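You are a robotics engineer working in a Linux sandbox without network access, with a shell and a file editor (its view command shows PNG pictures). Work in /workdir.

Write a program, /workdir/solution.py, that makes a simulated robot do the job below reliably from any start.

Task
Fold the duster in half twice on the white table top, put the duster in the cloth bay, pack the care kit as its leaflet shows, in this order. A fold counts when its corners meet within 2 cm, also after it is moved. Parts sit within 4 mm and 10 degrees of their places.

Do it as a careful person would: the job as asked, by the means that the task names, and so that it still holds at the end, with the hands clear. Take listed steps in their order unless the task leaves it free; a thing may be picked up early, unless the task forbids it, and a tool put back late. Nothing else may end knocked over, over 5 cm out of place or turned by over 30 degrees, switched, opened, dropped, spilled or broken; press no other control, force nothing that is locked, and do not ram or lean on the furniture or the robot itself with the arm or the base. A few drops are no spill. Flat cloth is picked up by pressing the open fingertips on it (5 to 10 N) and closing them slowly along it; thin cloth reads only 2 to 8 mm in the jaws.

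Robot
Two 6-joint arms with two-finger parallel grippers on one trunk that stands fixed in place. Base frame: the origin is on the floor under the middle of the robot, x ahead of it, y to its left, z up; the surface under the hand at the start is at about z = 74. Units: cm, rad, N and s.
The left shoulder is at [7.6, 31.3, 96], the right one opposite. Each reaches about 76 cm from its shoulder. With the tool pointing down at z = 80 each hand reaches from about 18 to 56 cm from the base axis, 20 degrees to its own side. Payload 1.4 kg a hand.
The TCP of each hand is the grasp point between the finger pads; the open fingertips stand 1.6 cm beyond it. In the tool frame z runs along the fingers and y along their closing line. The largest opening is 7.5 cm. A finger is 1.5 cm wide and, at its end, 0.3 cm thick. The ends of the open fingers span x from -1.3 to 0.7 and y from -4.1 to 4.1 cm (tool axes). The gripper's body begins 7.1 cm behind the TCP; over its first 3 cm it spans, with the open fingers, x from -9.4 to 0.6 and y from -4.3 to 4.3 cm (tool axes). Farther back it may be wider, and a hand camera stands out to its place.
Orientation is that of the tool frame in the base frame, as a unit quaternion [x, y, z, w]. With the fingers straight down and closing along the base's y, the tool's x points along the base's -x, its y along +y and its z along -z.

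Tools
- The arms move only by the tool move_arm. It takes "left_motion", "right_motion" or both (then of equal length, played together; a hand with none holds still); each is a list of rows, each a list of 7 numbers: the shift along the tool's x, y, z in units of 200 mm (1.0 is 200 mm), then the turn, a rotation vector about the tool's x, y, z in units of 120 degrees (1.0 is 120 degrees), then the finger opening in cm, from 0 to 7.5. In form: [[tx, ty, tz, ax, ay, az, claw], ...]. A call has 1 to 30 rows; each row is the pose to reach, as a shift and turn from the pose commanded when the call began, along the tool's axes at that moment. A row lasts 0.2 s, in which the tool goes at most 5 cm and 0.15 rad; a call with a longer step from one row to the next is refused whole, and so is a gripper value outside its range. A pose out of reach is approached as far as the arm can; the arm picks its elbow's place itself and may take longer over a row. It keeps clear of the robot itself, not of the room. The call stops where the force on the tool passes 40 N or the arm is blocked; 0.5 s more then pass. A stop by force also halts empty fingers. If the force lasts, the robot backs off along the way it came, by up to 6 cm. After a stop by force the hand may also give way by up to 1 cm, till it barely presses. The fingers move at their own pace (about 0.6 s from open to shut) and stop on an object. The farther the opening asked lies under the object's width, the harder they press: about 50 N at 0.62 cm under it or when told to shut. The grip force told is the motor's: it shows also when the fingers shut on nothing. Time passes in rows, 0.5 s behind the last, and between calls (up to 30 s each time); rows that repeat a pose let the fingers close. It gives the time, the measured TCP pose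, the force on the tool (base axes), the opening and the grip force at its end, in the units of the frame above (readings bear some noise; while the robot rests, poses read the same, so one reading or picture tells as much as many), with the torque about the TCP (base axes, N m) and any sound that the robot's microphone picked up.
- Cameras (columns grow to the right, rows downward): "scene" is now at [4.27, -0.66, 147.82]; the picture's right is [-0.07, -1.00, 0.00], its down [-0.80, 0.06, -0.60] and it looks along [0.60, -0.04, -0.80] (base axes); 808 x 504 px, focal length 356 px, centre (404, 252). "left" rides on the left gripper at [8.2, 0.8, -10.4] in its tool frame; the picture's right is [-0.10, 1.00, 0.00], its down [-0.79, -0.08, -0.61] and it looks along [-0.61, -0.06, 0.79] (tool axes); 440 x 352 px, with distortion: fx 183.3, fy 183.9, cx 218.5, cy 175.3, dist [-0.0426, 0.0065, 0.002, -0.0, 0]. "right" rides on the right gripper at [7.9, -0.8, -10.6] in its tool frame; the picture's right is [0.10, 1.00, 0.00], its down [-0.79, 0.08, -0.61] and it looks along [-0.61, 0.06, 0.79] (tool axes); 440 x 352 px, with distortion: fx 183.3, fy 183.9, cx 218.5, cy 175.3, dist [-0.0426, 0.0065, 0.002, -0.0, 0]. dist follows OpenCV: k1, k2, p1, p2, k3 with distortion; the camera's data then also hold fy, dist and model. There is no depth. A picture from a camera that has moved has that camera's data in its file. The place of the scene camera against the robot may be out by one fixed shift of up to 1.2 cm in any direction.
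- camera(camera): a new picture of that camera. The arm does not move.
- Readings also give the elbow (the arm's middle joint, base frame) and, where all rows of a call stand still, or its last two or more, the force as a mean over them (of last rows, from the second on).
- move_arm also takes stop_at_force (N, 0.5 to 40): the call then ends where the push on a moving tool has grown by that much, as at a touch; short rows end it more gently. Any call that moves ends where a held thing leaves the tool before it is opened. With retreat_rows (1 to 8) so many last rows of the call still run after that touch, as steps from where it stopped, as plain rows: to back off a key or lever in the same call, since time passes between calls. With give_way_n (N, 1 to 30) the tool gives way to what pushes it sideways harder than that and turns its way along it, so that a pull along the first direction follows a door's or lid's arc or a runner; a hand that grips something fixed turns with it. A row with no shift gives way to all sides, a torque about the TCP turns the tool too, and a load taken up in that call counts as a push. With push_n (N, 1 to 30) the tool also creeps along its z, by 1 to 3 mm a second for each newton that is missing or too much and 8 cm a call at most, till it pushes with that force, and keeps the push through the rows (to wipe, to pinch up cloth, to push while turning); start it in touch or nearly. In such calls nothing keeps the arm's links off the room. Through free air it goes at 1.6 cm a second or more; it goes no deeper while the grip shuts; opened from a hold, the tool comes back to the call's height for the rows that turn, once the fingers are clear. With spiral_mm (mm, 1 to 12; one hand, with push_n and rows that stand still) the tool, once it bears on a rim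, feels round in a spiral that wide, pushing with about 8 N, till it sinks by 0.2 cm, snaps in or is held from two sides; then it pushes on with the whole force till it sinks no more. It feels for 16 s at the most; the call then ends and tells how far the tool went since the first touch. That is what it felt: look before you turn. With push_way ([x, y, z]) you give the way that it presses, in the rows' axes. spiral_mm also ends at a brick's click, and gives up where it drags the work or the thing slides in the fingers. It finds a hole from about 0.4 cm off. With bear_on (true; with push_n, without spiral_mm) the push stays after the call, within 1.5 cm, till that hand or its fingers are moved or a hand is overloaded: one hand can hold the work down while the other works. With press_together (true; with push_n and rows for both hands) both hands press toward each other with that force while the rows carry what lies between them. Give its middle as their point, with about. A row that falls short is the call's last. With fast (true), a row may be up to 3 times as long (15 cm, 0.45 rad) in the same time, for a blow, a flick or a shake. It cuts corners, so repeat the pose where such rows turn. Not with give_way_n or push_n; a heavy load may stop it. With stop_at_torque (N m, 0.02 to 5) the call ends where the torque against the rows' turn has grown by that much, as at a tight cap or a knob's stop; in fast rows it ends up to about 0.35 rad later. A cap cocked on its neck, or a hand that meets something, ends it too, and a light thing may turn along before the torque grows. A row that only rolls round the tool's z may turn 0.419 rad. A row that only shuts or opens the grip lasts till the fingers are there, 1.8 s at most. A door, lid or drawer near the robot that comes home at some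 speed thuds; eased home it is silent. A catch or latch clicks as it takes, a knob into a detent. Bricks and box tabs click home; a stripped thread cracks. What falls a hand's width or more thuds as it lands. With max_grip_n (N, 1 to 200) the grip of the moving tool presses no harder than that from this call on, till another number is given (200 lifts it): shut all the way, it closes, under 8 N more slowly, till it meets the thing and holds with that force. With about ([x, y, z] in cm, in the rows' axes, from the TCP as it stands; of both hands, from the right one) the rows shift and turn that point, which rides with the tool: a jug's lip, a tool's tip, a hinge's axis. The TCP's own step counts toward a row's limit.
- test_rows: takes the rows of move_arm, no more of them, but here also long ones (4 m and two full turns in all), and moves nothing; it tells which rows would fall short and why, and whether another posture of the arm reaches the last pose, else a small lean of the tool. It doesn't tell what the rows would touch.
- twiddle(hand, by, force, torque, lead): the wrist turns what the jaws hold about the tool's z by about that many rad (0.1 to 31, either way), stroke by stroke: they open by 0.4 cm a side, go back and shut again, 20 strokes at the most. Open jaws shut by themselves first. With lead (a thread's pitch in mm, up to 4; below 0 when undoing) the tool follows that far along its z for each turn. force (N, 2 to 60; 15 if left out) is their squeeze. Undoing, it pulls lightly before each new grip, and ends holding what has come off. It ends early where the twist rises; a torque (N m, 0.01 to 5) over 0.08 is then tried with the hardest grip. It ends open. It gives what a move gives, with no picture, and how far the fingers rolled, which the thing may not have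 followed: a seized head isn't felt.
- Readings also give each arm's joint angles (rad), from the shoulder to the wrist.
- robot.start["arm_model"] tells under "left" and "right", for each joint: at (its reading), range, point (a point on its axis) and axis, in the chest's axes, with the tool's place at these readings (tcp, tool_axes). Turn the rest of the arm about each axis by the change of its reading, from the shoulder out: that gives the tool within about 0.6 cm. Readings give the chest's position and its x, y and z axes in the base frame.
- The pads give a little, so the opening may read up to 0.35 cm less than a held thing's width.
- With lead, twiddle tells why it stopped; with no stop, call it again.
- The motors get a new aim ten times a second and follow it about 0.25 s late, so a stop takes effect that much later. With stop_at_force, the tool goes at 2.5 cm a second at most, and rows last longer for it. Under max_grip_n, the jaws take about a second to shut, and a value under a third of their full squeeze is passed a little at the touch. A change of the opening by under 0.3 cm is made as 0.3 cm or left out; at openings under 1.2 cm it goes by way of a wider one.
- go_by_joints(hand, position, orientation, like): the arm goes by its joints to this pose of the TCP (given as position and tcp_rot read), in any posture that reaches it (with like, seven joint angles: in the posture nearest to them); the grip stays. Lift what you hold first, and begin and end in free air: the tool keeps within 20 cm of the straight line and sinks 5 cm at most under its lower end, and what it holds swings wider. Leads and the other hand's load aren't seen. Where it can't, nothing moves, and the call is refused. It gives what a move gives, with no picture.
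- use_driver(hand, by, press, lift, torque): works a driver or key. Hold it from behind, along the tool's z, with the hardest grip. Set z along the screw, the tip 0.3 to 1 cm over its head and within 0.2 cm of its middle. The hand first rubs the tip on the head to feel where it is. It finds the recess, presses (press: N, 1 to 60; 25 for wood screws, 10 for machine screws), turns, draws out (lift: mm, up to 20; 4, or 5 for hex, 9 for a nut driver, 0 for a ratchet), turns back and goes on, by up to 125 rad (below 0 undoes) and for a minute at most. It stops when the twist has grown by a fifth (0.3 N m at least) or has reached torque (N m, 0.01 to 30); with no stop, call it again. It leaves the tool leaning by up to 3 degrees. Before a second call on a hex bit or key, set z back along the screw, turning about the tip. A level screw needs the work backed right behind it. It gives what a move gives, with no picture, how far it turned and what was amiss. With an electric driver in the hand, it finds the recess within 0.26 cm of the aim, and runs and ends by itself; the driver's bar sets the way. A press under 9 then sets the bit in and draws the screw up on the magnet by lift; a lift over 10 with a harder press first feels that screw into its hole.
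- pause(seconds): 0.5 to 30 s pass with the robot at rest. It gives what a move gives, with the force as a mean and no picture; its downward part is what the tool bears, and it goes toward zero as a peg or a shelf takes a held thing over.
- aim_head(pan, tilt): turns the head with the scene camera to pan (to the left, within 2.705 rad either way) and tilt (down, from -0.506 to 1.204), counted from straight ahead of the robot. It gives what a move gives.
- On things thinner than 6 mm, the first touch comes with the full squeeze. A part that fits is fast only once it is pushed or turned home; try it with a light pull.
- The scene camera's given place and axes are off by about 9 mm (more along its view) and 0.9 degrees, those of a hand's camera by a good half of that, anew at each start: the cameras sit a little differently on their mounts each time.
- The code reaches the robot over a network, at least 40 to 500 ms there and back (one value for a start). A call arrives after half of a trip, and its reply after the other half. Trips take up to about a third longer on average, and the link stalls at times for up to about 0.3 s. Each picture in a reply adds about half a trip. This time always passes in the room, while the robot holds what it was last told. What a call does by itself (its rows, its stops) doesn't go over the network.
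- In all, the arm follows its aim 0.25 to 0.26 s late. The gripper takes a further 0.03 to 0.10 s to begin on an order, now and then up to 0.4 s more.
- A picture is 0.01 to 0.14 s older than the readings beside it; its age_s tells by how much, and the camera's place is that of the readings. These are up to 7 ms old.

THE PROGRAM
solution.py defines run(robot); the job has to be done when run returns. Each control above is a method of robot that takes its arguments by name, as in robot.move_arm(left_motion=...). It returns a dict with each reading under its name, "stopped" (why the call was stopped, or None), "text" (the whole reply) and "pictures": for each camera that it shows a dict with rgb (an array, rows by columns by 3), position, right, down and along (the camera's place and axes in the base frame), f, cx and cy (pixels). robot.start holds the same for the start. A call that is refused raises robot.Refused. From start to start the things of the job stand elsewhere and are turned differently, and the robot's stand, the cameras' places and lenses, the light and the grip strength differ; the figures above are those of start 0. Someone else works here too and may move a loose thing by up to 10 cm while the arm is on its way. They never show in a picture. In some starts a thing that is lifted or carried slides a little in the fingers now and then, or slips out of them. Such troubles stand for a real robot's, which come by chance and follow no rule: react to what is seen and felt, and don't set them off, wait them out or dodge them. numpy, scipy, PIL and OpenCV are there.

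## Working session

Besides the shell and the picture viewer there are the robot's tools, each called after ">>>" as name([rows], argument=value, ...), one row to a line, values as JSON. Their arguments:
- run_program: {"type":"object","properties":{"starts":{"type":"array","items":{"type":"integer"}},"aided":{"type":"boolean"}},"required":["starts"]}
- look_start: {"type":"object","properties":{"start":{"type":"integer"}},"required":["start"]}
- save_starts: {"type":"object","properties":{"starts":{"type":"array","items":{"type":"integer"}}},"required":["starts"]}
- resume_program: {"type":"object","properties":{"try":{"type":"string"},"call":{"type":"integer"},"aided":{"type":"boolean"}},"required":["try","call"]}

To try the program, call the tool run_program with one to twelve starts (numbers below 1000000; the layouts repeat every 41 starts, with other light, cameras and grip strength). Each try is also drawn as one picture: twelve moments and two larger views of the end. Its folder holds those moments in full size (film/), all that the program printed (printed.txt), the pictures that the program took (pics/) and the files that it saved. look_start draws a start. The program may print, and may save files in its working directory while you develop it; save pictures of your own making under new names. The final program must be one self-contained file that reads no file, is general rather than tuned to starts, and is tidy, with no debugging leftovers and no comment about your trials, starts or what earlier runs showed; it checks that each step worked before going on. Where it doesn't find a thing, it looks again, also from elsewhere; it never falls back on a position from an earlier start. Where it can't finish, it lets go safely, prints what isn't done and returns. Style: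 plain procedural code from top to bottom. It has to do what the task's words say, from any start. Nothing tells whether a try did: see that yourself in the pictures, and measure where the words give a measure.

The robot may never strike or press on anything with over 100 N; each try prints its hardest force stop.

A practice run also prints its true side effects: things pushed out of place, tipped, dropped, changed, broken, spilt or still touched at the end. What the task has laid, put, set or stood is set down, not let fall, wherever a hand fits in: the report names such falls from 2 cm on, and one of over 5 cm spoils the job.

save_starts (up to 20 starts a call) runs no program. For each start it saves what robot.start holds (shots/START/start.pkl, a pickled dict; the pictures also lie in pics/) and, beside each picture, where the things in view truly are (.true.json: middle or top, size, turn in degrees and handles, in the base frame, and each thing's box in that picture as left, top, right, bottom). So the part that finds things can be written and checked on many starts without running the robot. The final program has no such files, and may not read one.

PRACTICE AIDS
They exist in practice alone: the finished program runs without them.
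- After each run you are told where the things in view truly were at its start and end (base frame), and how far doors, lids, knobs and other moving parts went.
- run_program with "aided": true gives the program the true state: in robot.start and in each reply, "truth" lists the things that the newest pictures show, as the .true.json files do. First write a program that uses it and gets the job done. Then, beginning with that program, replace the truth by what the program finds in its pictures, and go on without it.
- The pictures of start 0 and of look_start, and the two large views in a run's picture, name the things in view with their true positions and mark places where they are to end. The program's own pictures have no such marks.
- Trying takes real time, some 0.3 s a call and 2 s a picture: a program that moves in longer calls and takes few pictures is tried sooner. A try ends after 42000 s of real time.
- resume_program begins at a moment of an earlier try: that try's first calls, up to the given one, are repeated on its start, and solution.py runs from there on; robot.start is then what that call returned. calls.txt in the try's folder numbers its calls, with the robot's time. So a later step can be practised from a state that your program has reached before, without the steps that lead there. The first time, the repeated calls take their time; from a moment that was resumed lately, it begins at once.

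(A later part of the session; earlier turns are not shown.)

```bash
cd /workdir; sed -n 1,420p dev/e_cloth.py
```

```text
# ---------------------------------------------------------------- seeing the duster

CLOTH = 28.5
CLOTH_Z = TABLE_Z + 0.15
SPACING = 0.25


def cloth_mask(view, pale=False):
    """Which pixels show the orange duster. Seen at a flat angle it is pale; against the caddy's card it must not be."""
    view = leaving_out(view, [placed(PARTS[name]["edges"][0], pose) for name, pose in S["parts"].items()])
    caddy = np.vstack([placed(CADDY["edges"][0] * [1, 1, up], S["caddy"]) for up in (0, 1)])
    off_caddy = leaving_out(view, [caddy])["free"] > 0
    red, yellow, _ = np.moveaxis(cv2.GaussianBlur(view["tones"], (0, 0), 0.6), -1, 0)
    core = (red > 0.26) & (red < 0.72) & (yellow > np.where(off_caddy, 0.3 if pale else 0.52, 0.6))
    core = cv2.dilate(cv2.morphologyEx(np.uint8(core), cv2.MORPH_OPEN, np.ones((2, 2))), np.ones((5, 5)))
    return core * (red + yellow > np.where(off_caddy, 0.45 if pale else 0.55, 0.9)) * view["free"]


def cloth_outline(view, middle, reach, z=CLOTH_Z):
    """The duster's outline on the level z within reach of middle, anticlockwise in even steps; or None."""
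    steps = np.arange(-reach, reach, 0.125)
    places = np.stack(np.broadcast_arrays(middle[0] + steps, middle[1] + steps[:, None], z), -1)
    on_table = (np.abs(places[..., :2] - S["table"]) < TABLE_HALF + 2).all(-1)
    covered = sample(np.float32(cloth_mask(view)), project(view, places), 0) * on_table
    contours = cv2.findContours(np.uint8(cv2.GaussianBlur(covered, (0, 0), 1.0) > 0.45), cv2.RETR_EXTERNAL,
                                cv2.CHAIN_APPROX_NONE)[0]
    largest = max(contours, key=cv2.contourArea, default=None)
    if largest is None or cv2.contourArea(largest) < 12 * 64:
        return None
    points = places[largest[:, 0, 1], largest[:, 0, 0], :2]
    points = points if cv2.contourArea(largest, oriented=True) > 0 else points[::-1]
    points = sum(np.roll(points, shift, 0) for shift in (-1, 0, 1)) / 3
    way = np.append(0, np.cumsum(np.linalg.norm(np.diff(points, axis=0), axis=1)))
    return np.stack([np.interp(np.arange(0, way[-1], SPACING), way, column) for column in points.T], 1)


def area_of(outline):
    return cv2.contourArea(np.float32(outline))


def see_cloth(tag=""):
    """The duster's outline from the head; if it does not show there, from the hands that are free."""
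    view = look("scene")
    outline = cloth_outline(view, S["zone"] + [14, 0], 45)
    top(tag, view, outline)  # DEV
    for hand in SIDE:
        if outline is None and not any(map(has_cloth, SIDE)):
            views = overviews(at(S["zone"] + [8, 20 * SIDE[hand]], TABLE_Z), hand)
            outlines = [cloth_outline(view, S["zone"] + [14, 0], 45) for view in views]
            outline = max((one for one in outlines if one is not None), key=area_of, default=None)
    if outline is None:
        raise Failed("the duster is not to be found")
    return outline


def corner_at(outline, index):
    """The corner at this point of the outline: its tip, the way into the cloth, and a flaw below 1 if it is square."""
    lines, rough = [], 0.0
    for way in (1, -1):
        leg = outline[(index + way * np.arange(3, 19)) % len(outline)]
        _, sizes, axes = np.linalg.svd(leg - leg.mean(0), full_matrices=False)
        lines.append((leg.mean(0), axes[0] * np.sign(axes[0] @ (leg[-1] - leg[0]))))
        rough = max(rough, sizes[1] / 4)
    (a, along_a), (b, along_b) = lines
    angle = wrap(angle_of(along_b) - angle_of(along_a))
    tip, inward = outline[index], heading(angle_of(along_a) + angle % (2 * math.pi) / 2)
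    if not 0.6 < angle < 2.5:
        return {"tip": tip, "inward": inward, "flaw": 9.0}
    crossing = a + along_a * np.linalg.solve(np.column_stack([along_a, -along_b]), b - a)[0]
    flaw = norm([(angle - math.pi / 2) / 0.5, rough / 0.25, max(0.0, norm(crossing - tip) - 0.2) / 0.9])
    return {"tip": (tip + crossing) / 2 if flaw < 1 else tip, "inward": inward, "flaw": flaw}


def corners_of(outline):
    """The corners at all points where the outline sticks out."""
    ahead, behind = np.roll(outline, -8, 0) - outline, outline - np.roll(outline, 8, 0)
    bend = np.arctan2(behind[:, 0] * ahead[:, 1] - behind[:, 1] * ahead[:, 0], (ahead * behind).sum(1))
    sharpest = np.max([np.roll(bend, shift) for shift in range(-7, 8)], 0)
    return [dict(corner_at(outline, i), index=i) for i in np.nonzero((bend == sharpest) & (bend > 0.6))[0]]


def hems_of(outline):
    """The straight stretches that begin at a square corner: their points anticlockwise, and which ends are square."""
    square, hems = [corner for corner in corners_of(outline) if corner["flaw"] < 1.3], []
    for corner in square:
        for way in (1, -1):
            leg, count = outline[(corner["index"] + way * np.arange(122)) % len(outline)], 0
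            for k in range(40, len(leg), 2):
                chord = unit(leg[k] - leg[3])
                if np.abs((leg[3:k] - leg[3]) @ left_of(chord)).max() > 0.6 + 0.06 * k * SPACING or \
                        unit(leg[k] - leg[k - 8]) @ chord < 0.75:
                    break
                count = k
            if count:
                far = next((one for one in square if one is not corner and norm(one["tip"] - leg[count]) < 2.5), None)
                hems.append({"points": leg[:count + 1][::way], "ends": (corner, far)[::way]})
    return hems


def corner_in(view, corner, reach, z=CLOTH_Z):
    """Fits a right angle to the duster in a close picture, within reach of this corner. Gives it, or None."""
    steps = np.arange(-reach - 6, reach + 6, 0.1)
    pixels = project(view, np.stack(np.broadcast_arrays(corner["tip"][0] + steps, corner["tip"][1] + steps[:, None], z), -1))
    free = sample(view["free"], pixels, 0)
    inside = cv2.GaussianBlur((2 * sample(np.float32(cloth_mask(view, True)), pixels, 0) - 1) * free, (0, 0), 2.0)
    shifts, best = grid((-reach, -reach), (reach, reach), 0.1), (0.55, None)
    lengths, depths = grid((0.8, -0.75), (4.4, 0.75), 0.3).T
    for turn in np.arange(-0.36, 0.37, 0.06):
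        a, b = (heading(angle_of(corner["inward"]) + turn + side * math.pi / 4) for side in (1, -1))
        probes = np.vstack([np.outer(lengths, a) + np.outer(depths, b), np.outer(lengths, b) + np.outer(depths, a)])
        scores = (sample(inside, (shifts[:, None] + probes - steps[0]) / 0.1) * np.tile(np.sign(depths), 2)).mean(1)
        scores -= 0.02 * np.linalg.norm(shifts, axis=1) + 0.05 * abs(turn)
        if scores.max() > best[0]:
            best = (scores.max(), dict(corner, tip=corner["tip"] + shifts[scores.argmax()], inward=unit(a + b)))
    found = best[1] or corner  # DEV
    keep(view, view["name"] + "_corner", [at(found["tip"] + 3 * k * heading(angle_of(found["inward"]) + s * math.pi / 4), z) for k in (0, 1) for s in (1, -1)])  # DEV
    print("corner", view["name"], "%.2f" % best[0], corner["tip"], found["tip"] - corner["tip"], "%.2f" % wrap(angle_of(found["inward"]) - angle_of(corner["inward"])), near_corner(found["tip"]))  # DEV
    return best[1]


def rectangle_of(outline):
    """The rectangle round an outline: its middle, the side's direction nearest to the left, the sizes along and across."""
    middle, sizes, angle = cv2.minAreaRect(np.float32(outline))
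    along = heading(wrap(math.radians(angle) - math.pi / 2, math.pi / 2) + math.pi / 2)
    swapped = int(abs(along @ heading(math.radians(angle))) < 0.5)
    return np.array(middle), along, sizes[swapped], sizes[1 - swapped]


# ---------------------------------------------------------------- holding the duster

# A scoop has one fingertip on the table this far outside an edge and the other on the cloth this far inside.
OUTSIDE, DEPTH = 1.2, 4.0
# The hands face each other over the edge that they hold, this far in from its corners.
FROM_CORNER, FACING_PITCH = 2.1, 0.2
FROM_EDGE, GATHER = 1.8, 4.4
# Across the strip the hands lean apart farther. Laying an end down, the fingers trail, and stop short of its place.
CLOSE_PITCH, TRAIL, HELD, STROKE = 0.62, 0.65, 2.6, 0.75


class LostHold(Exception):
    """The duster is not in the fingers as it should be."""


def has_cloth(hand):
    return S["grip"][hand] == 0 and gap(hand) > 0.07


def tip_of(hand):
    return placed(TIP, S["pose"][hand])


def holding(hand, spot, height, R, towards=None):
    """The pose with the fingertips at this height over spot, leaning outwards as far as the reach needs."""
    tip = at(spot, TABLE_Z + height)
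    axis = at(left_of(heading(bearing(hand, spot)) if towards is None else towards), 0)
    for lean in np.arange(0, 1.2, 0.04):
        leant = rot(-lean * axis) @ R
        if margin(hand, tip - leant @ TIP, leant) > 0.1:
            break
    return tip - leant @ TIP, leant


def in_caddy_frame(spots):
    return (spots - S["caddy"][0][:2]) @ S["caddy"][1][:2, :2]


def level_at(spot):
    """How high over the table the duster rests at this spot."""
    x, y = in_caddy_frame(spot)
    if abs(x) > CADDY_HALF[0] or abs(y) > CADDY_HALF[1]:
        return 0.0
    return FLOOR_Z if x > BAY_X - BAY_HALF else FOAM_Z


def cloth_obstacles():
    """What a hand has to keep off when it reaches for the duster, which may lie on the caddy or in its bay."""
    things = obstacles(("duster", "caddy", "bay"))
    pieces = [(-11, 0, 6.35, 11, FOAM_Z - 0.6)] + [(BAY_X + 10.8 * x, 10.8 * y, 0.5 + 10.5 * abs(y), 0.5 + 10.5 * abs(x), RIM_Z)
                                                   for x, y in ((1, 0), (-1, 0), (0, 1), (0, -1))]
    for k, (x, y, half_x, half_y, height) in enumerate(pieces):
        things[k] = (chain(S["caddy"], (np.array([x, y, 0]), np.eye(3))), np.array([half_x, half_y, height]), False)
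    return things


def pinching(hand, spot, yaws, pitch):
    """The first pose with both fingertips on spot, closing across one of yaws and clear of everything; or None."""
    things = cloth_obstacles()
    for yaw in yaws:
        for lean in sorted(np.arange(-0.5, 0.75, 0.1), key=lambda lean: abs(lean - pitch - 0.01)):
            R = tool(yaw, lean)
            pose = (at(spot, TABLE_Z + level_at(spot) + 0.7 * abs(math.sin(lean))) - R @ TIP, R)
            if min(margin(hand, *raised(pose, up)) for up in (0, 5)) > 0.08 and \
                    clearance(placed(hand_points(5.5), raised(pose, 0.3)), things) > 0.6 and has_room(hand, pose):
                return pose
    return None


def fit_together(poses):
    """Whether both hands can take these poses, and the ones a little higher, without meeting each other."""
    clouds = [placed(hand_points(5.5), poses[hand]) for hand in SIDE]
    nearer = 0.5 * unit(poses["right"][0] - poses["left"][0])
    ways = {hand: [(poses[hand][0] + nearer * side * inward + UP * up, poses[hand][1])
                   for inward, up in ((-20, 6), (1, 4), (1, 0.5))] for hand, side in SIDE.items()}
    return cKDTree(clouds[0]).query(clouds[1])[0].min() > 2.5 and accepted(ways)


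def press(frames, force):
    """Runs the rows with the fingertips pressed on what lies under them."""
    down = np.mean([R.T @ -UP for _, R, _ in frames[0].values()], 0)
    return play(frames, push_n=force, push_way=[float(v) for v in unit(down)])


def bear_evenly(poses, opening, force):
    """Presses the open fingertips down at these poses and rolls the hands till both tips bear alike. A pressed arm
    gives outwards and along its fingers, so it is drawn back by as much."""
    shifts = {hand: 0.018 * (BASE[hand] - p)[:2] - 1.3 * R[:2, 2] for hand, (p, R) in poses.items()}
    turns = {hand: at(0.025 * left_of(heading(bearing(hand, p))), 0) for hand, (p, R) in poses.items()}
    for rows in (7, 3, 3, 3, 3, 3):
        press([{hand: (S["aim"][hand][0] + at(shifts[hand] * share, -0.04 * (k + 1)),
                       rot(turns[hand] * share) @ S["aim"][hand][1], opening) for hand in poses}
               for k, share in enumerate(np.linspace(0, 1, rows) if rows > 3 else np.ones(rows))], force)
        bearing_well = []
        for hand, pose in poses.items():
            axis = unit(np.cross(pose[1][:, 1], UP))
            twist, load = axis @ S["last"][hand + "_wrist_torque"], S["last"][hand + "_ft_force"][2]
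            lever = np.clip(100 * twist / max(load, 3.0) / (opening / 2), -1, 1)
            shifts[hand], turns[hand] = 0.5 * (placed(TIP, pose) - tip_of(hand))[:2], 0.024 * lever * axis
            bearing_well.append(abs(lever) < 0.45 and load > 0.7 * force)
            print("   bear", hand, "%.2f" % lever, load, -2 * shifts[hand])  # DEV
        if all(bearing_well):
            return


def pinch(poses, opening, inward=None, force=6):
    """Pinches up the cloth under these poses and lifts it a little. Where a hand has an inward direction, its finger
    on that side keeps its place."""
    play(rows_through([{hand: (*raised(pose, up), opening) for hand, pose in poses.items()} for up in (3.0, 1.2, 0.8)], 3.0))
    behind = {hand: np.clip(S["aim"][hand][0] - S["pose"][hand][0], -0.8, 0.8) for hand in poses}
    play([{hand: (p + behind[hand] * [1, 1, 0.5] + UP * 0.5, R, opening) for hand, (p, R) in poses.items()}] * 2)
    bear_evenly(poses, opening, force)
    down = {hand: tip_of(hand) - placed(TIP, pose) for hand, pose in poses.items()}  # DEV
    for _ in range(3):
        opening = min(opening, max(map(gap, poses)))
        openings = [opening] + list(np.arange(opening - 0.4, 0.5, -0.4)) + [0] * 2
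        frames = [{} for _ in openings]
        for hand in poses:
            p, R = S["aim"][hand]
            along = (inward or {}).get(hand, np.zeros(2))
            for k, now in enumerate(openings):
                frames[k][hand] = (p + at(along * (opening - now) / 2, -0.04 * (k + 1)), R, float(now))
        if press(frames, force):
            break
    S["grip"].update({hand: 0 for hand in poses})
    got = {hand: tip_of(hand) - placed(TIP, pose) for hand, pose in poses.items()}  # DEV
    play(rows_through([{hand: (*raised(S["aim"][hand], 4.0), 0) for hand in poses}] * 2, 2.0))
    resync(*poses)
    for hand in poses: print("   pinch", hand, placed(TIP, poses[hand])[:2], "down", down[hand], "got", got[hand], "gap", gap(hand), near_corner(tip_of(hand)[:2]))  # DEV


def hover(hand, pose, opening):
    """Takes the open hand to just over this pose."""
    S["grip"][hand] = opening
    if pose is None or not go_over(hand, raised(pose, 5.0)):
        raise LostHold


def carry_cloth(ways, step=3.0):
    """Takes the hands that hold the duster along their ways."""
    whole = travel(ways, step)
    if not whole and all(map(has_cloth, ways)):
        travel({hand: way[-1:] for hand, way in ways.items()}, step)
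    if not all(map(has_cloth, ways)):
        raise LostHold


def abreast(stations, span):
    """The ways of both hands, facing each other, through stations (x from the zone's near end, height)."""
    pitch = max(FACING_PITCH, 1.05 - 0.045 * span)
    return {hand: [holding(hand, S["zone"] + [x, side * span / 2], height, tool(-side * math.pi / 2, pitch), heading(0))
                   for x, height in stations] for hand, side in SIDE.items()}


def let_go(*hands):
    """Opens the fingers close over the table and lifts them off the cloth."""
    play([{hand: (*raised(S["aim"][hand], 0.05 * k), opening) for hand in hands}
          for k, opening in enumerate([0.6, 1.2, 1.8, 2.4, 3.0, 3.0], 1)])
    travel({hand: [raised(S["aim"][hand], 7.0)] for hand in hands}, step=2.5)


def withdraw():
    """Takes both hands up and apart, then out of the head's view."""
    travel({hand: [(S["aim"][hand][0] + [max(0.0, 28 - S["aim"][hand][0][0]), 8 * side, 7], S["aim"][hand][1])]
            for hand, side in SIDE.items() if abs(S["aim"][hand][0][1]) < 40} or {"left": [S["aim"]["left"]]})
    park("left", "right")


def lay_aside():
    """After a mishap: lays down in the zone what a hand still holds, and takes the hands away."""
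    resync(*SIDE)
    holders = [hand for hand in SIDE if has_cloth(hand)]
    if len(holders) == 2:
        travel(abreast([(2, 20), (20, 2)], max(13.0, norm(tip_of("left") - tip_of("right")) - 1)))
    for hand in SIDE:
        if hand not in holders:
            S["grip"][hand] = 3.0
            if S["aim"][hand][0][2] < 97 or abs(S["aim"][hand][0][1]) < 40:
                straight(hand, S["aim"][hand][0] + [0, 6 * SIDE[hand], 6])
            park(hand)
    if len(holders) == 1 and tip_of(holders[0])[2] > TABLE_Z + 8:
        travel({holders[0]: trailing_way(holders[0])})
    if holders:
        let_go(*holders)
    withdraw()


# ---------------------------------------------------------------- spreading the duster

def trailing_way(hand):
    """A way that lifts the duster off the table and draws it across the zone, so that its farthest corner trails."""
    side, here = SIDE[hand], tip_of(hand)[:2]
    first, last = S["zone"] + [7, -16 * side], S["zone"] + [14, 18 * side]
    way = [(here, 8 + 2 * level_at(here)), (0.6 * here + 0.4 * (S["zone"] + [12, 0]), 28), (first + [2, 6 * side], 39), (first, 39),
           (0.9 * first + 0.1 * last, 34), (0.1 * first + 0.9 * last, 4), (last, 2)]
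    return [holding(hand, spot, height, tool(-0.7 * side, 0.3)) for spot, height in way]


def laying(length, end):
    """Stations (way gone, height) that lay out cloth hanging by this length, down to the height end."""
    return [(0, length + 2), (1.5, length - 1.5), (5, length - 2.5), (length + 4 - end, end + 0.5), (length + 6 - end, end)]


def hem_holds(outline):
    """Ways to take a straight stretch near both its ends, as (merit, {hand: (spot, yaws)})."""
    holds = []
    for hem in hems_of(outline):
        ends = []
        for way, corner in zip((1, -1), hem["ends"]):
            leg, k = hem["points"][::way], round((FROM_CORNER if corner else 3.0) / SPACING)
            along = unit(leg[k + 14] - leg[k - 4])
            ends.append((leg[k] + left_of(along) * way * 2.8, angle_of(along) + np.array([0, 0.3, -0.3, 0.6, -0.6])))
        merit = 12 + sum(4 - 1.5 * corner["flaw"] for corner in hem["ends"] if corner)
        holds.append((merit + norm(ends[0][0] - ends[1][0]), dict(zip(SIDE, ends))))
    return holds


def end_holds(outline):
    """Ways to take two points that stick out, the farther apart, the squarer and the nearer the better."""
    corners, middle, holds = corners_of(outline), outline.mean(0), []
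    for pair in ((a, b) for a in corners for b in corners if norm(a["tip"] - b["tip"]) > 17):
        ends = []
        for corner, other in (pair, pair[::-1]):
            along = unit(other["tip"] - corner["tip"])
            inward = unit(corner["inward"] + 0.3 * along)
            ends.append((corner["tip"] + 2.7 * inward, [angle_of(inward + weight * along) for weight in (0.5, 2, 9)]))
        merit = min(norm(pair[0]["tip"] - pair[1]["tip"]), 30) - sum(
            4 * min(corner["flaw"], 1.5) + 0.3 * (corner["tip"] - middle)[0] for corner in pair)
        holds.append((merit, dict(zip(SIDE, ends))))
    return holds


def take_at(hand, pose):
    """Pinches up the duster at this pose, if the hand's camera still shows it there."""
    spot = placed(TIP, pose)
    for opening in (5.2, 6.0, 7.0):
        hover(hand, pose, opening) if opening < 6 else straight(hand, *raised(pose, 5.0))
        view = look(hand)
        pixels = project(view, np.column_stack([grid(spot[:2] - 3.5, spot[:2] + 3.5, 0.5), np.full(225, spot[2] + 0.5)]))
        if sample(np.float32(cloth_mask(view, True)), pixels, 0).sum() < 0.15 * sample(view["free"], pixels, 0).sum():
            break
        pinch({hand: pose}, opening)
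        if has_cloth(hand):
            return
        S["grip"][hand] = opening
    raise LostHold


def lift_between(x, length, span):
    """Lifts the duster by both hands till it hangs free at this distance from the zone's near end."""
    here = (tip_of("left") + tip_of("right"))[0] / 2 - S["zone"][0]
    carry_cloth(abreast([(0.7 * here + 0.3 * x, 14), (0.1 * here + 0.9 * x, length + 3), (x, length + 3)], span))


def lay_out():
    """Lifts the duster by both hands, draws it taut between them and lays it down going away from the robot."""
    span, length = max(norm(tip_of("left") - tip_of("right")) - 1, 13.0), CLOTH - 1
    lift_between(-2, length, span)
    while span - norm(tip_of("left") - tip_of("right")) < 1.2 and span < 40:
        span += 2.5
        carry_cloth(abreast([(-2, length + 3)], span))
    span = norm(tip_of("left") - tip_of("right"))
    print("taut at", round(span, 1), gap("left"), gap("right"), [near_corner(tip_of(h)[:2]) for h in SIDE], tr())  # DEV
    carry_cloth(abreast([(x - 2, height) for x, height in laying(length - 6 * (span > 31), 2.0)], span))
    spare = see_cloth("laid")[:, 0].min() - S["zone"][0] - 2
    if spare > 5 and tip_of("left")[0] > 50:
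        length = max(length - 6 * (span > 31) - spare, 12.0)
        lift_between(-2, length, span)
        carry_cloth(abreast([(x - 2, height) for x, height in laying(length, 2.0)], span))
    let_go("left", "right")


def spread_more(outline, chance):
    """Takes the duster at two places and lays it out between them; chance varies the choice. Where no two places
    are in reach, one hand draws it across the zone."""
    holds = [(merit + chance * S["dice"].normal(), hold) for merit, hold in hem_holds(outline) + end_holds(outline)]
    for merit, hold in sorted(holds, key=lambda entry: -entry[0]):
        between = hold["left"][0] - hold["right"][0]
        if norm(between) > 12.5 and unit(between)[1] > 0.5:
            pitch = max(FACING_PITCH, 1.05 - 0.045 * norm(between))
            poses = {hand: pinching(hand, *hold[hand], pitch) for hand in SIDE}
            if all(poses.values()) and fit_together(poses):
                top("hold", pts=[hold[hand][0] for hand in SIDE], outline=outline); print("HOLD %.1f" % merit, len(hold["left"][1]))  # DEV
                for hand in SIDE:
                    take_at(hand, poses[hand])
                return lay_out()
    middle, places = outline.mean(0), []
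    for end in sorted(corners_of(outline), key=lambda end: chance * S["dice"].normal() - norm(end["tip"] - middle)):
        places.append((end["tip"], unit(end["inward"] + unit(middle - end["tip"]))))
    for k in S["dice"].permutation(len(outline))[:30]:
```

```bash
cd /workdir; sed -n 420,719p dev/e_cloth.py; cat dev/dbg2.py dev/dbg3.py
```

```text
    for k in S["dice"].permutation(len(outline))[:30]:
        inward = left_of(unit(outline[k] - outline[k - 8]))
        places.append((outline[k - 4] + 2 * inward, inward))
    for edge, inward in places:
        for hand in sorted(SIDE, key=lambda hand: norm(edge - BASE[hand][:2]) + 15 * SIDE[hand] * inward[1]):
            pose = pinching(hand, edge + 2.7 * inward, angle_of(inward) + np.array([0, 0.5, -0.5, math.pi, 1, -1]), 0.1)
            if pose is not None:
                top("trail", pts=[placed(TIP, pose)[:2]], outline=outline)  # DEV
                take_at(hand, pose)
                carry_cloth({hand: trailing_way(hand)}, 3.5)
                return let_go(hand)
    raise Failed("the duster lies out of reach")


# ---------------------------------------------------------------- folding

def near_edge(outline):
    """The square corners, by hand, at both ends of a whole edge that faces the robot; or None."""
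    for hem in hems_of(outline):
        if all(hem["ends"]) and max(corner["flaw"] for corner in hem["ends"]) < 1.1:
            between = hem["ends"][0]["tip"] - hem["ends"][1]["tip"]
            if CLOTH - 3.5 < norm(between) < CLOTH + 1.5 and unit(between)[1] > 0.65:
                return dict(zip(SIDE, hem["ends"]))
    return None


def scooping(hand, corner, pitch):
    """The pose for scooping up the edge that faces the robot next to this corner, and the way into the cloth."""
    along, inward = (heading(angle_of(corner["inward"]) + turn * SIDE[hand]) for turn in (-math.pi / 4, math.pi / 4))
    spot = corner["tip"] + along * FROM_CORNER + inward * (DEPTH - OUTSIDE) / 2
    return pinching(hand, spot, [angle_of(along)], pitch), inward


def scoop_edge(corners, pitch, z=CLOTH_Z, force=6):
    """Both hands scoop up the edge between these corners; their cameras aim them."""
    for hand, corner in corners.items():
        hover(hand, scooping(hand, corner, pitch)[0], DEPTH + OUTSIDE)
    hands = list(SIDE)
    for _ in range(3):
        seen = {hand: corner_in(look(hand), corners[hand], 2.5, z) for hand in hands}
        plans = {hand: corner and scooping(hand, corner, pitch) for hand, corner in seen.items()}
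        if not all(plan and plan[0] for plan in plans.values()):
            break
        pinch({hand: pose for hand, (pose, _) in plans.items()}, DEPTH + OUTSIDE,
              {hand: inward for hand, (_, inward) in plans.items()}, force)
        hands = [hand for hand in SIDE if not has_cloth(hand)]
        if not hands:
            return
        play(rows_through([{hand: (*raised(plans[hand][0], 5.0), DEPTH + OUTSIDE) for hand in hands}] * 3))
    raise LostHold


def side_hems(outline, corners):
    """By hand the direction of the side edge that begins at its corner, if both are straight to beyond the middle."""
    sides = {}
    for hand, side in SIDE.items():
        leg = outline[(corners[hand]["index"] - int(side) * np.arange(4, 72)) % len(outline)]
        sides[hand] = unit(leg[-20:].mean(0) - leg[:20].mean(0))
        if np.abs((leg - leg.mean(0)) @ left_of(sides[hand])).max() > 0.6:
            return None
    across = corners["left"]["tip"] - corners["right"]["tip"]
    square = all(abs(along @ unit(across)) < 0.09 for along in sides.values())
    return sides if square and norm(across) > CLOTH - 1.3 else None


def middle_pinch(hand, tip, along, far_hand):
    """The pose for pinching up the middle line at the side edge that runs along from this corner's tip."""
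    inward = -SIDE[hand] * left_of(along)
    spot = tip + along * CLOTH / 2 + inward * FROM_EDGE
    return pinching(hand, spot, [angle_of(-inward if hand == far_hand else inward)], 0.2 if hand == far_hand else 0.0)


def slip_off(way):
    """Lets go of what was laid down going this way: the upper fingers open, then the lower ones slide out."""
    start = dict(S["aim"])
    upper = {hand: R[:, 1] * np.sign(R[:2, 1] @ -way) for hand, (_, R) in start.items()}
    steps = [(opening, 0, 0) for opening in (0.7, 1.4, 2.0, 2.0)] + [(2.0, ahead, 0.0) for ahead in np.arange(0.7, 5.0, 0.7)]
    play([{hand: (p + upper[hand] * opening / 2 + at(way * ahead, up), R, opening) for hand, (p, R) in start.items()}
          for opening, ahead, up in steps])
    travel({hand: [raised(S["aim"][hand], 3.5)] for hand in SIDE}, 2.5)


def double_over(poses, crease, way, drag, tilt=0.6):
    """Lifts the duster that the hands hold at these poses along its middle line, draws it taut and turns it in the
    air. Then lays it down going this way, dragging it by drag, till the middle line lies at crease."""
    ends = [placed(TIP, poses[hand])[:2] for hand in SIDE]
    middle, across, span = (ends[0] + ends[1]) / 2, ends[0] - ends[1], norm(ends[0] - ends[1])
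    turn = min((wrap(angle_of(side * left_of(way)) - angle_of(across)) for side in (1, -1)), key=abs)
    length = CLOTH / 2 - 2
    hang = crease - way * (length + drag)

    def ways(stations):
        return {hand: [holding(hand, spot + side * span / 2 * heading(angle_of(across) + share * turn), height,
                               rot(at(left_of(way) * lean, 0)) @ rot([0, 0, share * turn]) @ poses[hand][1])
                       for spot, height, share, lean in stations] for hand, side in SIDE.items()}

    carry_cloth(ways([(middle, 5, 0, 0), (middle, length + 3, 0, 0)]), 2.0)
    for _ in range(6):
        print("   span %.2f %.2f" % (span, norm(tip_of("left") - tip_of("right"))), [S["last"][h + "_ft_force"] for h in SIDE])  # DEV
        if span - norm(tip_of("left") - tip_of("right")) > 0.7:
            break
        span += 0.7
        carry_cloth(ways([(middle, length + 3, 0, 0)]))
    for hand in SIDE: watch(hand, "hang")  # DEV
    carry_cloth(ways([(middle + share * (hang - middle), length + 3, share, 0) for share in np.linspace(0.1, 1, 10)]
                     + [(hang, length + 2.5, 1, 0)] * 4), 2.0)
    stations = ((1.5, length - 0.5, 0), (0.6 * drag, length - 2, 0), (length + drag - 3.5, 2.2, tilt), (length + drag, 1.2, tilt))
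    carry_cloth(ways([(hang + way * gone, height, 1, lean) for gone, height, lean in stations]), 1.5)
    for hand in SIDE: watch(hand, "down")  # DEV
    slip_off(way)
    for hand in SIDE: watch(hand, "free")  # DEV


def first_fold(corners, sides):
    """Folds the flat duster into a strip that points ahead, with the crease on the right. Tells whether the hands
    could reach it."""
    for far_hand in sorted(SIDE, key=lambda hand: -SIDE[hand] * (corners["left"]["tip"] + corners["right"]["tip"])[1]):
        poses = {hand: middle_pinch(hand, corners[hand]["tip"], sides[hand], far_hand) for hand in SIDE}
        if all(poses.values()) and fit_together(poses):
            break
    else:
        return False
    for hand in SIDE:
        hover(hand, poses[hand], GATHER)
    hands = list(SIDE)
    for _ in range(2):
        seen = {hand: corner_in(look(hand), corners[hand], 1.5) for hand in hands}
        aims = {hand: corner and middle_pinch(hand, corner["tip"], sides[hand], far_hand) for hand, corner in seen.items()}
        if not all(aims.values()):
            raise LostHold
        pinch(aims, GATHER)
        poses.update(aims)
        hands = [hand for hand in SIDE if not has_cloth(hand)]
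        if not hands:
            break
        play(rows_through([{hand: (*raised(poses[hand], 5.0), GATHER) for hand in hands}] * 3))
    else:
        raise LostHold
    crease = [S["zone"][0] + CLOTH / 2 + 3 * (far_hand == "left"),
              max(-2, S["table"][1] + 1) if far_hand == "left" else max(-11, S["table"][1] - 9)]
    double_over(poses, np.array(crease), heading(0.44 * SIDE[far_hand] - math.pi / 2), 4)
    return True


def facing(end, ahead, span, stations):
    """The ways of both hands, facing each other across a strip that runs ahead to end, through stations: how far
    short of that end, how high, and how much the fingers trail."""
    along = left_of(ahead)
    return {hand: [holding(hand, end + side * span / 2 * along - short * ahead, height,
                           rot(at(along * trail, 0)) @ tool(angle_of(-side * along), CLOSE_PITCH), ahead)
                   for short, height, trail in stations] for hand, side in SIDE.items()}


def end_corners(end, outward, width):
    """By hand, the corners of a strip's end as they should be."""
    along = left_of(outward) * np.sign(outward[0])
    return {hand: {"tip": end + side * width / 2 * along, "inward": unit(-outward - side * along)} for hand, side in SIDE.items()}


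def smooth(end, ahead, span):
    """Strokes along just over the folded duster towards its open end; that drives a wave out of the top layer."""
    S["grip"] = {hand: 0.0 for hand in SIDE}
    travel(facing(end, ahead, span, [(4, 4.5, TRAIL), (10.5, 4, TRAIL)]))
    sag = {hand: 0.0 for hand in SIDE}
    for short, height in ((10.5, 1.6), (9.5, 1.0), (7, STROKE), (4, STROKE), (1, STROKE), (-1.5, STROKE)):
        ways = facing(end, ahead, span, [(short, 0, TRAIL)])
        for hand, (pose,) in ways.items():
            sag[hand] = max(sag[hand] - 0.1, (S["aim"][hand][0] - S["pose"][hand][0])[2])
            lowest = min(placed(finger_points(0, side), pose)[:, 2].min() for side in (1, -1))
            ways[hand] = [raised(pose, TABLE_Z + height + sag[hand] - lowest)]
        travel(ways, 1.0)
        print("   stroke", short, [min(placed(finger_points(0, s), S["pose"][h])[:, 2].min() for s in (1, -1)).round(2) for h in SIDE], layers(ahead))  # DEV
    travel({hand: [raised(S["aim"][hand], 5.0)] for hand in SIDE})


def second_fold(outline):
    """Folds the strip into a square: scoops up its near end, draws the strip into reach, and lays that end on the far
    one by the hands' cameras."""
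    middle, along, width, length = rectangle_of(outline)
    scoop_edge(end_corners(middle + left_of(along) * length / 2, left_of(along), width), CLOSE_PITCH, CLOTH_Z + 0.2)
    for hand in SIDE: watch(hand, "got")  # DEV
    span, ahead, here = width - 2 * FROM_CORNER - 0.2, heading(0), (tip_of("left") + tip_of("right"))[:2] / 2
    end = np.array([max(43.0, S["table"][0] - 18), S["zone"][1]])
    carry_cloth(facing(here, -left_of(along), span, [(0, 4, 0), (-3, 13, 0)]), 2.0)
    carry_cloth(facing(end, ahead, span, [(7, 21, 0), (11, 20, 0), (15, 17.3, 0), (18.3, 14.5, 0), (16, 11, 0),
                                          (13, 9.2, 0), (9.5, 6.3, 0.3 * TRAIL)]), 1.5)
    far = {hand: corner_in(look(hand), corner, 4.0, CLOTH_Z + 0.2) for hand, corner in end_corners(end, ahead, width).items()}
    print("far", far, layers(ahead))  # DEV
    if not all(far.values()):
        raise LostHold
    ahead = -left_of(unit(far["left"]["tip"] - far["right"]["tip"]))
    end = far["left"]["tip"] - left_of(ahead) * (width / 2 + 0.4)
    carry_cloth(facing(end, ahead, span, [(HELD + 3.5, 3.6, TRAIL), (HELD + 0.8, 1.8, TRAIL)] + [(HELD, 1.3, TRAIL)] * 2), 1.2)
    for hand in SIDE: watch(hand, "down"); print(S["pose"][hand][1][:, 2], "tip-far", ((tip_of(hand)[:2] - far[hand]["tip"]) @ np.array([ahead, left_of(ahead)]).T))  # DEV
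    slip_off(ahead)
    print("RELEASED", layers(ahead))  # DEV
    smooth(end, ahead, span + 0.8)
    print("SMOOTHED", layers(ahead))  # DEV
    S["open corner"] = angle_of(ahead) + math.pi / 4


# ---------------------------------------------------------------- putting the duster in the bay

def diagonal_of(outline):
    """The middle of the folded duster, and the way from there to its open corner."""
    middle, along, width, length = rectangle_of(outline)
    S["open corner"] += wrap(angle_of(along) + math.pi / 4 - S["open corner"], math.pi / 2)
    out = heading(S["open corner"])
    return middle, out * (width + length) / math.sqrt(8)


def stow(outline):
    """Scoops up the corner where both creases meet, which holds all layers alike, and tows the duster into the bay."""
    middle, diagonal = diagonal_of(outline)
    corner, depth = {"tip": middle - diagonal, "inward": unit(diagonal)}, 5.0

    def scooping_pose(corner):
        return pinching("right", corner["tip"] + corner["inward"] * (depth - OUTSIDE) / 2,
                        angle_of(diagonal) - math.pi / 2 + np.array([0, 0.2, -0.2, 0.4]), 0.1)

    hover("right", scooping_pose(corner), depth + OUTSIDE)
    corner = corner_in(look("right"), corner, 2.0, CLOTH_Z + 0.35)
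    pose = corner and scooping_pose(corner)
    if pose is None:
        raise LostHold
    pinch({"right": pose}, depth + OUTSIDE, {"right": unit(diagonal)}, 8)
    watch("right", "got"); print("GOT", layers(heading(S["open corner"] - math.pi / 4)))  # DEV
    here, bay = tip_of("right")[:2], placed(np.array([BAY_X, 0, 0]), S["caddy"])[:2]
    way = heading(angle_of(S["caddy"][1][:, 0]) - 0.87)
    swing = wrap(angle_of(way) - angle_of(-diagonal))
    approach = np.maximum(bay - 25 * way, [28, -math.inf])
    stations = [(here - 2 * unit(diagonal), 3, 0), (0.6 * here + 0.4 * approach, 3, 0.6), (approach, 3.5, 1)]
    stations += [(bay + way * gone, height, 1) for gone, height in ((-19, 6), (-14, 7), (-9, 6.5), (-1.5, 5.2))]
    carry_cloth({"right": [holding("right", spot, height, rot([0, 0, swing * share]) @ pose[1])
                           for spot, height, share in stations]}, 1.5)
    watch("right", "wall"); print("WALL", layers(heading(angle_of(-way) - math.pi / 4)))  # DEV
    carry_cloth({"right": [holding("right", bay + way * gone, height, rot([0, 0, swing]) @ pose[1])
                           for gone, height in ((2, 3.2), (5.5, 1.6))]}, 1.2)
    p, R = S["aim"]["right"]
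    leading = R[:, 1] * np.sign(R[:2, 1] @ way)
    play([{"right": (p + leading * opening / 2, R, opening)} for opening in (0.6, 1.2, 1.8, 2.4, 3.0, 3.0)])
    travel({"right": [(S["aim"]["right"][0] - R[:, 2] * 5, R), raised(S["aim"]["right"], 8.0)]}, 2.0)
    S["open corner"] = angle_of(-way)


def corner_view(hand, outline):
    """A close picture of the folded duster's open corner, from outside and above."""
    middle, diagonal = diagonal_of(outline)
    spot = middle + diagonal - 2.5 * unit(diagonal)
    S["grip"][hand] = OPEN
    go_over(hand, holding(hand, spot, 3.0 + 4 * level_at(spot), tool(angle_of(-diagonal), 0.0)))
    return look(hand)


def is_strip(outline):
    _, along, width, length = rectangle_of(outline)
    print("is_strip", width, length, area_of(outline) / (width * length))  # DEV
    return 13.9 < width < 15.7 and 28 < length < 30.6 and area_of(outline) > 0.9 * width * length and along[1] > 0.75


def is_square(outline):
    _, _, width, length = rectangle_of(outline)
    print("is_square", width, length, area_of(outline) / (width * length))  # DEV
    return 13.5 < min(width, length) and max(width, length) < 16.3 and area_of(outline) > 0.88 * width * length


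def is_in_bay(outline):
    return np.abs(in_caddy_frame(outline) - [BAY_X, 0]).max() < BAY_HALF + 0.6


# ---------------------------------------------------------------- the cloth's place

def choose_zone():
    """The middle of the near end of the patch of table on which the duster is spread."""
    x, y = S["table"]
    S["zone"] = np.array([max(25.0, x - 31), max(y + 1.5, -7.0)])


def in_zone(spots, extra=0.0):
    x, y = (spots - S["zone"]).T
    return (x < 40 + extra) & (y < 25 + extra)


def note_duster(outline):
    (x, y), sizes, angle = cv2.minAreaRect(np.float32(outline))
    S["duster"] = ((np.array([x, y, TABLE_Z]), rot([0, 0, math.radians(angle)])), np.append(sizes, 4.4) / 2, False)


def clear_zone():
    """Stands the parts that are in the duster's way farther to the left."""
    for _ in range(16):
        check_parts()
        extra = {name: 5.0 if name == "bottle" else PARTS[name]["size"][0] / 2 - 1 for name in S["parts"]}
        names = [name for name, pose in S["parts"].items() if in_zone(pose[0][:2], extra[name])]
        names.sort(key=lambda name: (name != "bottle", norm(S["parts"][name][0][:2] - BASE["left"][:2])))
        if not any(shift_part("left", name, S["zone"] + [8, 40], lambda spots: ~in_zone(spots, extra[name] + 1.5))
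                   for name in names):
            print("zone left with", names)  # DEV
            break
        park("left")


import pickle, builtins
_LOGF=open('log.txt','w')
def print(*a):
    builtins.print('%6.1f'%S.get('last',{}).get('time',0),*a,file=_LOGF); _LOGF.flush()
np.set_printoptions(suppress=True,precision=2,linewidth=200)
d=math.radians
_N=[0]
TN={'pot':'touch up pot','tin':'green beeswax tin','bottle':'worktop oil bottle','cork':'cork block',**{c:c+' filler stick' for c in ("black", "brown", "yellow", "white")}}
def tr():
    t=S.get('truth',{}).get('duster')
    return t and (t['own_corners'],t['lies_open'],t['top_z'])
def keep(cam,tag,pts=(),shapes=(),k=1):
    _N[0]+=1
    im=cv2.resize(cam['rgb'][:,:,::-1],None,fx=k,fy=k,interpolation=cv2.INTER_CUBIC).copy()
    for p in pts:
        u=(project(cam,p)+.5)*k-.5; cv2.drawMarker(im,(int(round(u[0])),int(round(u[1]))),(255,0,0),cv2.MARKER_CROSS,9,1)
    for sh,pose in shapes:
        _,px,_,ok=edges_seen(sh,cam,pose[0][None],pose[1])
        for u in (px[ok]+.5)*k-.5: cv2.circle(im,(int(round(u[0])),int(round(u[1]))),0,(255,255,0),-1)
    cv2.imwrite(f's{_N[0]:03d}_{tag}.png',im if cam['name']=='scene' else im[::-1,::-1])
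def snap(name='scene',tag=''):
    c=picture(name); keep(c,name+tag); print('snap',_N[0],name,tag,tr()); return c
def st(h,tag=''):
    l=S['last']; print(tag,h,'p',S['pose'][h][0],'aim',S['aim'][h][0],'F',l[h+'_ft_force'],'T',l[h+'_wrist_torque'],'gap',l[h+'_finger_gap'],l[h+'_gripper_force'],l['stopped'])
def top(tag='',cam=None,pts=(),k=7,c=None):
    cam=cam or picture('scene'); _N[0]+=1
    c=c if c is not None else S['zone']['middle']
    x1,y1=c[0]+25,c[1]+25
    X,Y=np.meshgrid(x1-np.arange(50*k)/k,y1-np.arange(50*k)/k,indexing='ij')
    im=sample(cam['rgb'],project(cam,np.stack([X,Y,0*X+74.2],-1)))[:,:,::-1].copy()
    t=S['truth'].get('duster')
    if t:
        for i,q in enumerate(t['own_corners']): cv2.putText(im,str(i),(int((y1-q[1])*k)-4,int((x1-q[0])*k)+4),0,0.5,(255,0,0),1)
    for q in pts: cv2.drawMarker(im,(int((y1-q[1])*k),int((x1-q[0])*k)),(0,160,0),cv2.MARKER_CROSS,9,1)
    cv2.imwrite(f's{_N[0]:03d}_{tag}.png',im)
    print('top',_N[0],tag,tr())
    return cam
def dist():
    if not tr(): return
    C=np.array(tr()[0]); print('   dist',[round(norm(C[i]-C[j]),1) for i,j in((0,1),(1,2),(2,3),(3,0),(0,2),(1,3))])
def dump(tag):
    pickle.dump({k:v for k,v in S.items() if k not in('robot','last')},open(f'state_{tag}.pkl','wb'))

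def top(tag='',cam=None,outline=None,k=6,c=None,pts=()):
    cam=cam or picture('scene'); _N[0]+=1
    c=c if c is not None else S['zone']+[14,0]
    x1,y1=c[0]+24,c[1]+25
    X,Y=np.meshgrid(x1-np.arange(48*k)/k,y1-np.arange(50*k)/k,indexing='ij')
    im=sample(cam['rgb'],project(cam,np.stack([X,Y,0*X+74.2],-1)))[:,:,::-1].copy()
    px=lambda q:(int((y1-q[1])*k),int((x1-q[0])*k))
    t=S['truth'].get('duster'); off=gauge()
    if t:
        for i,q in enumerate(t['own_corners']):
            u=px(np.array(q[:2])+off); cv2.putText(im,str(i),(u[0]-4,u[1]+4),0,0.45,(255,0,0),1)
    if outline is not None:
        for q in corners_of(outline):
            if q['flaw']<1.5: cv2.line(im,px(q['tip']-q['inward']*2.5),px(q['tip']-q['inward']*1),(0,160,0) if q['flaw']<1 else (0,0,255),2)
    for q in pts: cv2.drawMarker(im,px(q),(0,160,0),cv2.MARKER_CROSS,9,1)
    cv2.imwrite(f's{_N[0]:03d}_T{tag}.png',im)
    print('top',_N[0],tag,tr(),'area',outline is not None and round(area_of(outline)), dists())
    return cam
def gauge():
    t=S['truth'].get('care kit caddy')
    if t and 'gauge' not in S: S['gauge']=S['caddy'][0][:2]-t['centre'][:2]
    return S.get('gauge',np.zeros(2))
def dists():
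    if not tr(): return
    C=np.array(tr()[0]); return [round(norm(C[i]-C[j]),1) for i,j in((0,1),(1,2),(2,3),(3,0),(0,2),(1,3))]
def near_corner(p):
    if not tr(): return
    E=np.array(tr()[0])[:,:2]+gauge()-p; i=int(np.linalg.norm(E,axis=1).argmin()); return i,E[i].round(1)
def resume(robot,run,tag):
    begin(robot); keepers={k:S[k] for k in('robot','last')}
    S.update(pickle.load(open(f'/workdir/runs/{run}/state_{tag}.pkl','rb'))); S.update(keepers); note(robot.start)
def mark(tag):
    note(S['robot'].pause(seconds=0.5)); dump(tag); print('MARK',tag)
def watch(hand, tag):
    keep(look(hand), hand + '_' + tag.replace(' ', '')); print(tag, tr(), dists(), gap(hand), 'tip', tip_of(hand))
def pairs(ahead):
    if not tr(): return
    C=np.array(tr()[0]); A=np.array([[*ahead,0],[*left_of(ahead),0],[0,0,1]]); m=C.mean(0); m[2]=74
    return 'in frame', ((C-m)@A.T).round(1).tolist()
def variant():
    import os
    for k in range(1000):
        try: os.mkdir(f'/tmp/variant/{k}'); return k
        except FileExistsError: pass
def set_layers(outline):
    if not tr(): return
    C=np.array(tr()[0]); o=np.argsort(C[:,0]); far,near=sorted(o[2:],key=lambda i:C[i,2]),list(o[:2])
    near.sort(key=lambda i:(i-far[1])%2==0)
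    S['layers']=far+near
def layers(ahead):
    if not tr() or 'layers' not in S: return
    S['truth']={t['name']:t for t in S['last'].get('truth',[])} if S['last'].get('truth') and 0 else S['truth']
    C=np.array(tr()[0])[S['layers']]; A=np.array([[*ahead,0],[*left_of(ahead),0],[0,0,1]])
    return ' '.join('(%.1f %.1f %.1f)'%tuple(v) for v in ((C-at(C[0],74))@A.T)[1:])+' max %.1f'%max(dists())
def sample_view(view,tag,ahead):
    _N[0]+=1
    pickle.dump(dict(view={k:view[k] for k in('pose','f','c','dist','rgb','name','gap','tool')},truth=tr(),gauge=gauge(),
        S={k:v for k,v in S.items() if k in('fix','own gripper','caddy','table','parts','layers','open corner','zone','far')}),open(f'v{_N[0]:03d}_{tag}.pkl','wb'))
    keep(view,tag); print(tag.upper(),layers(ahead))
```

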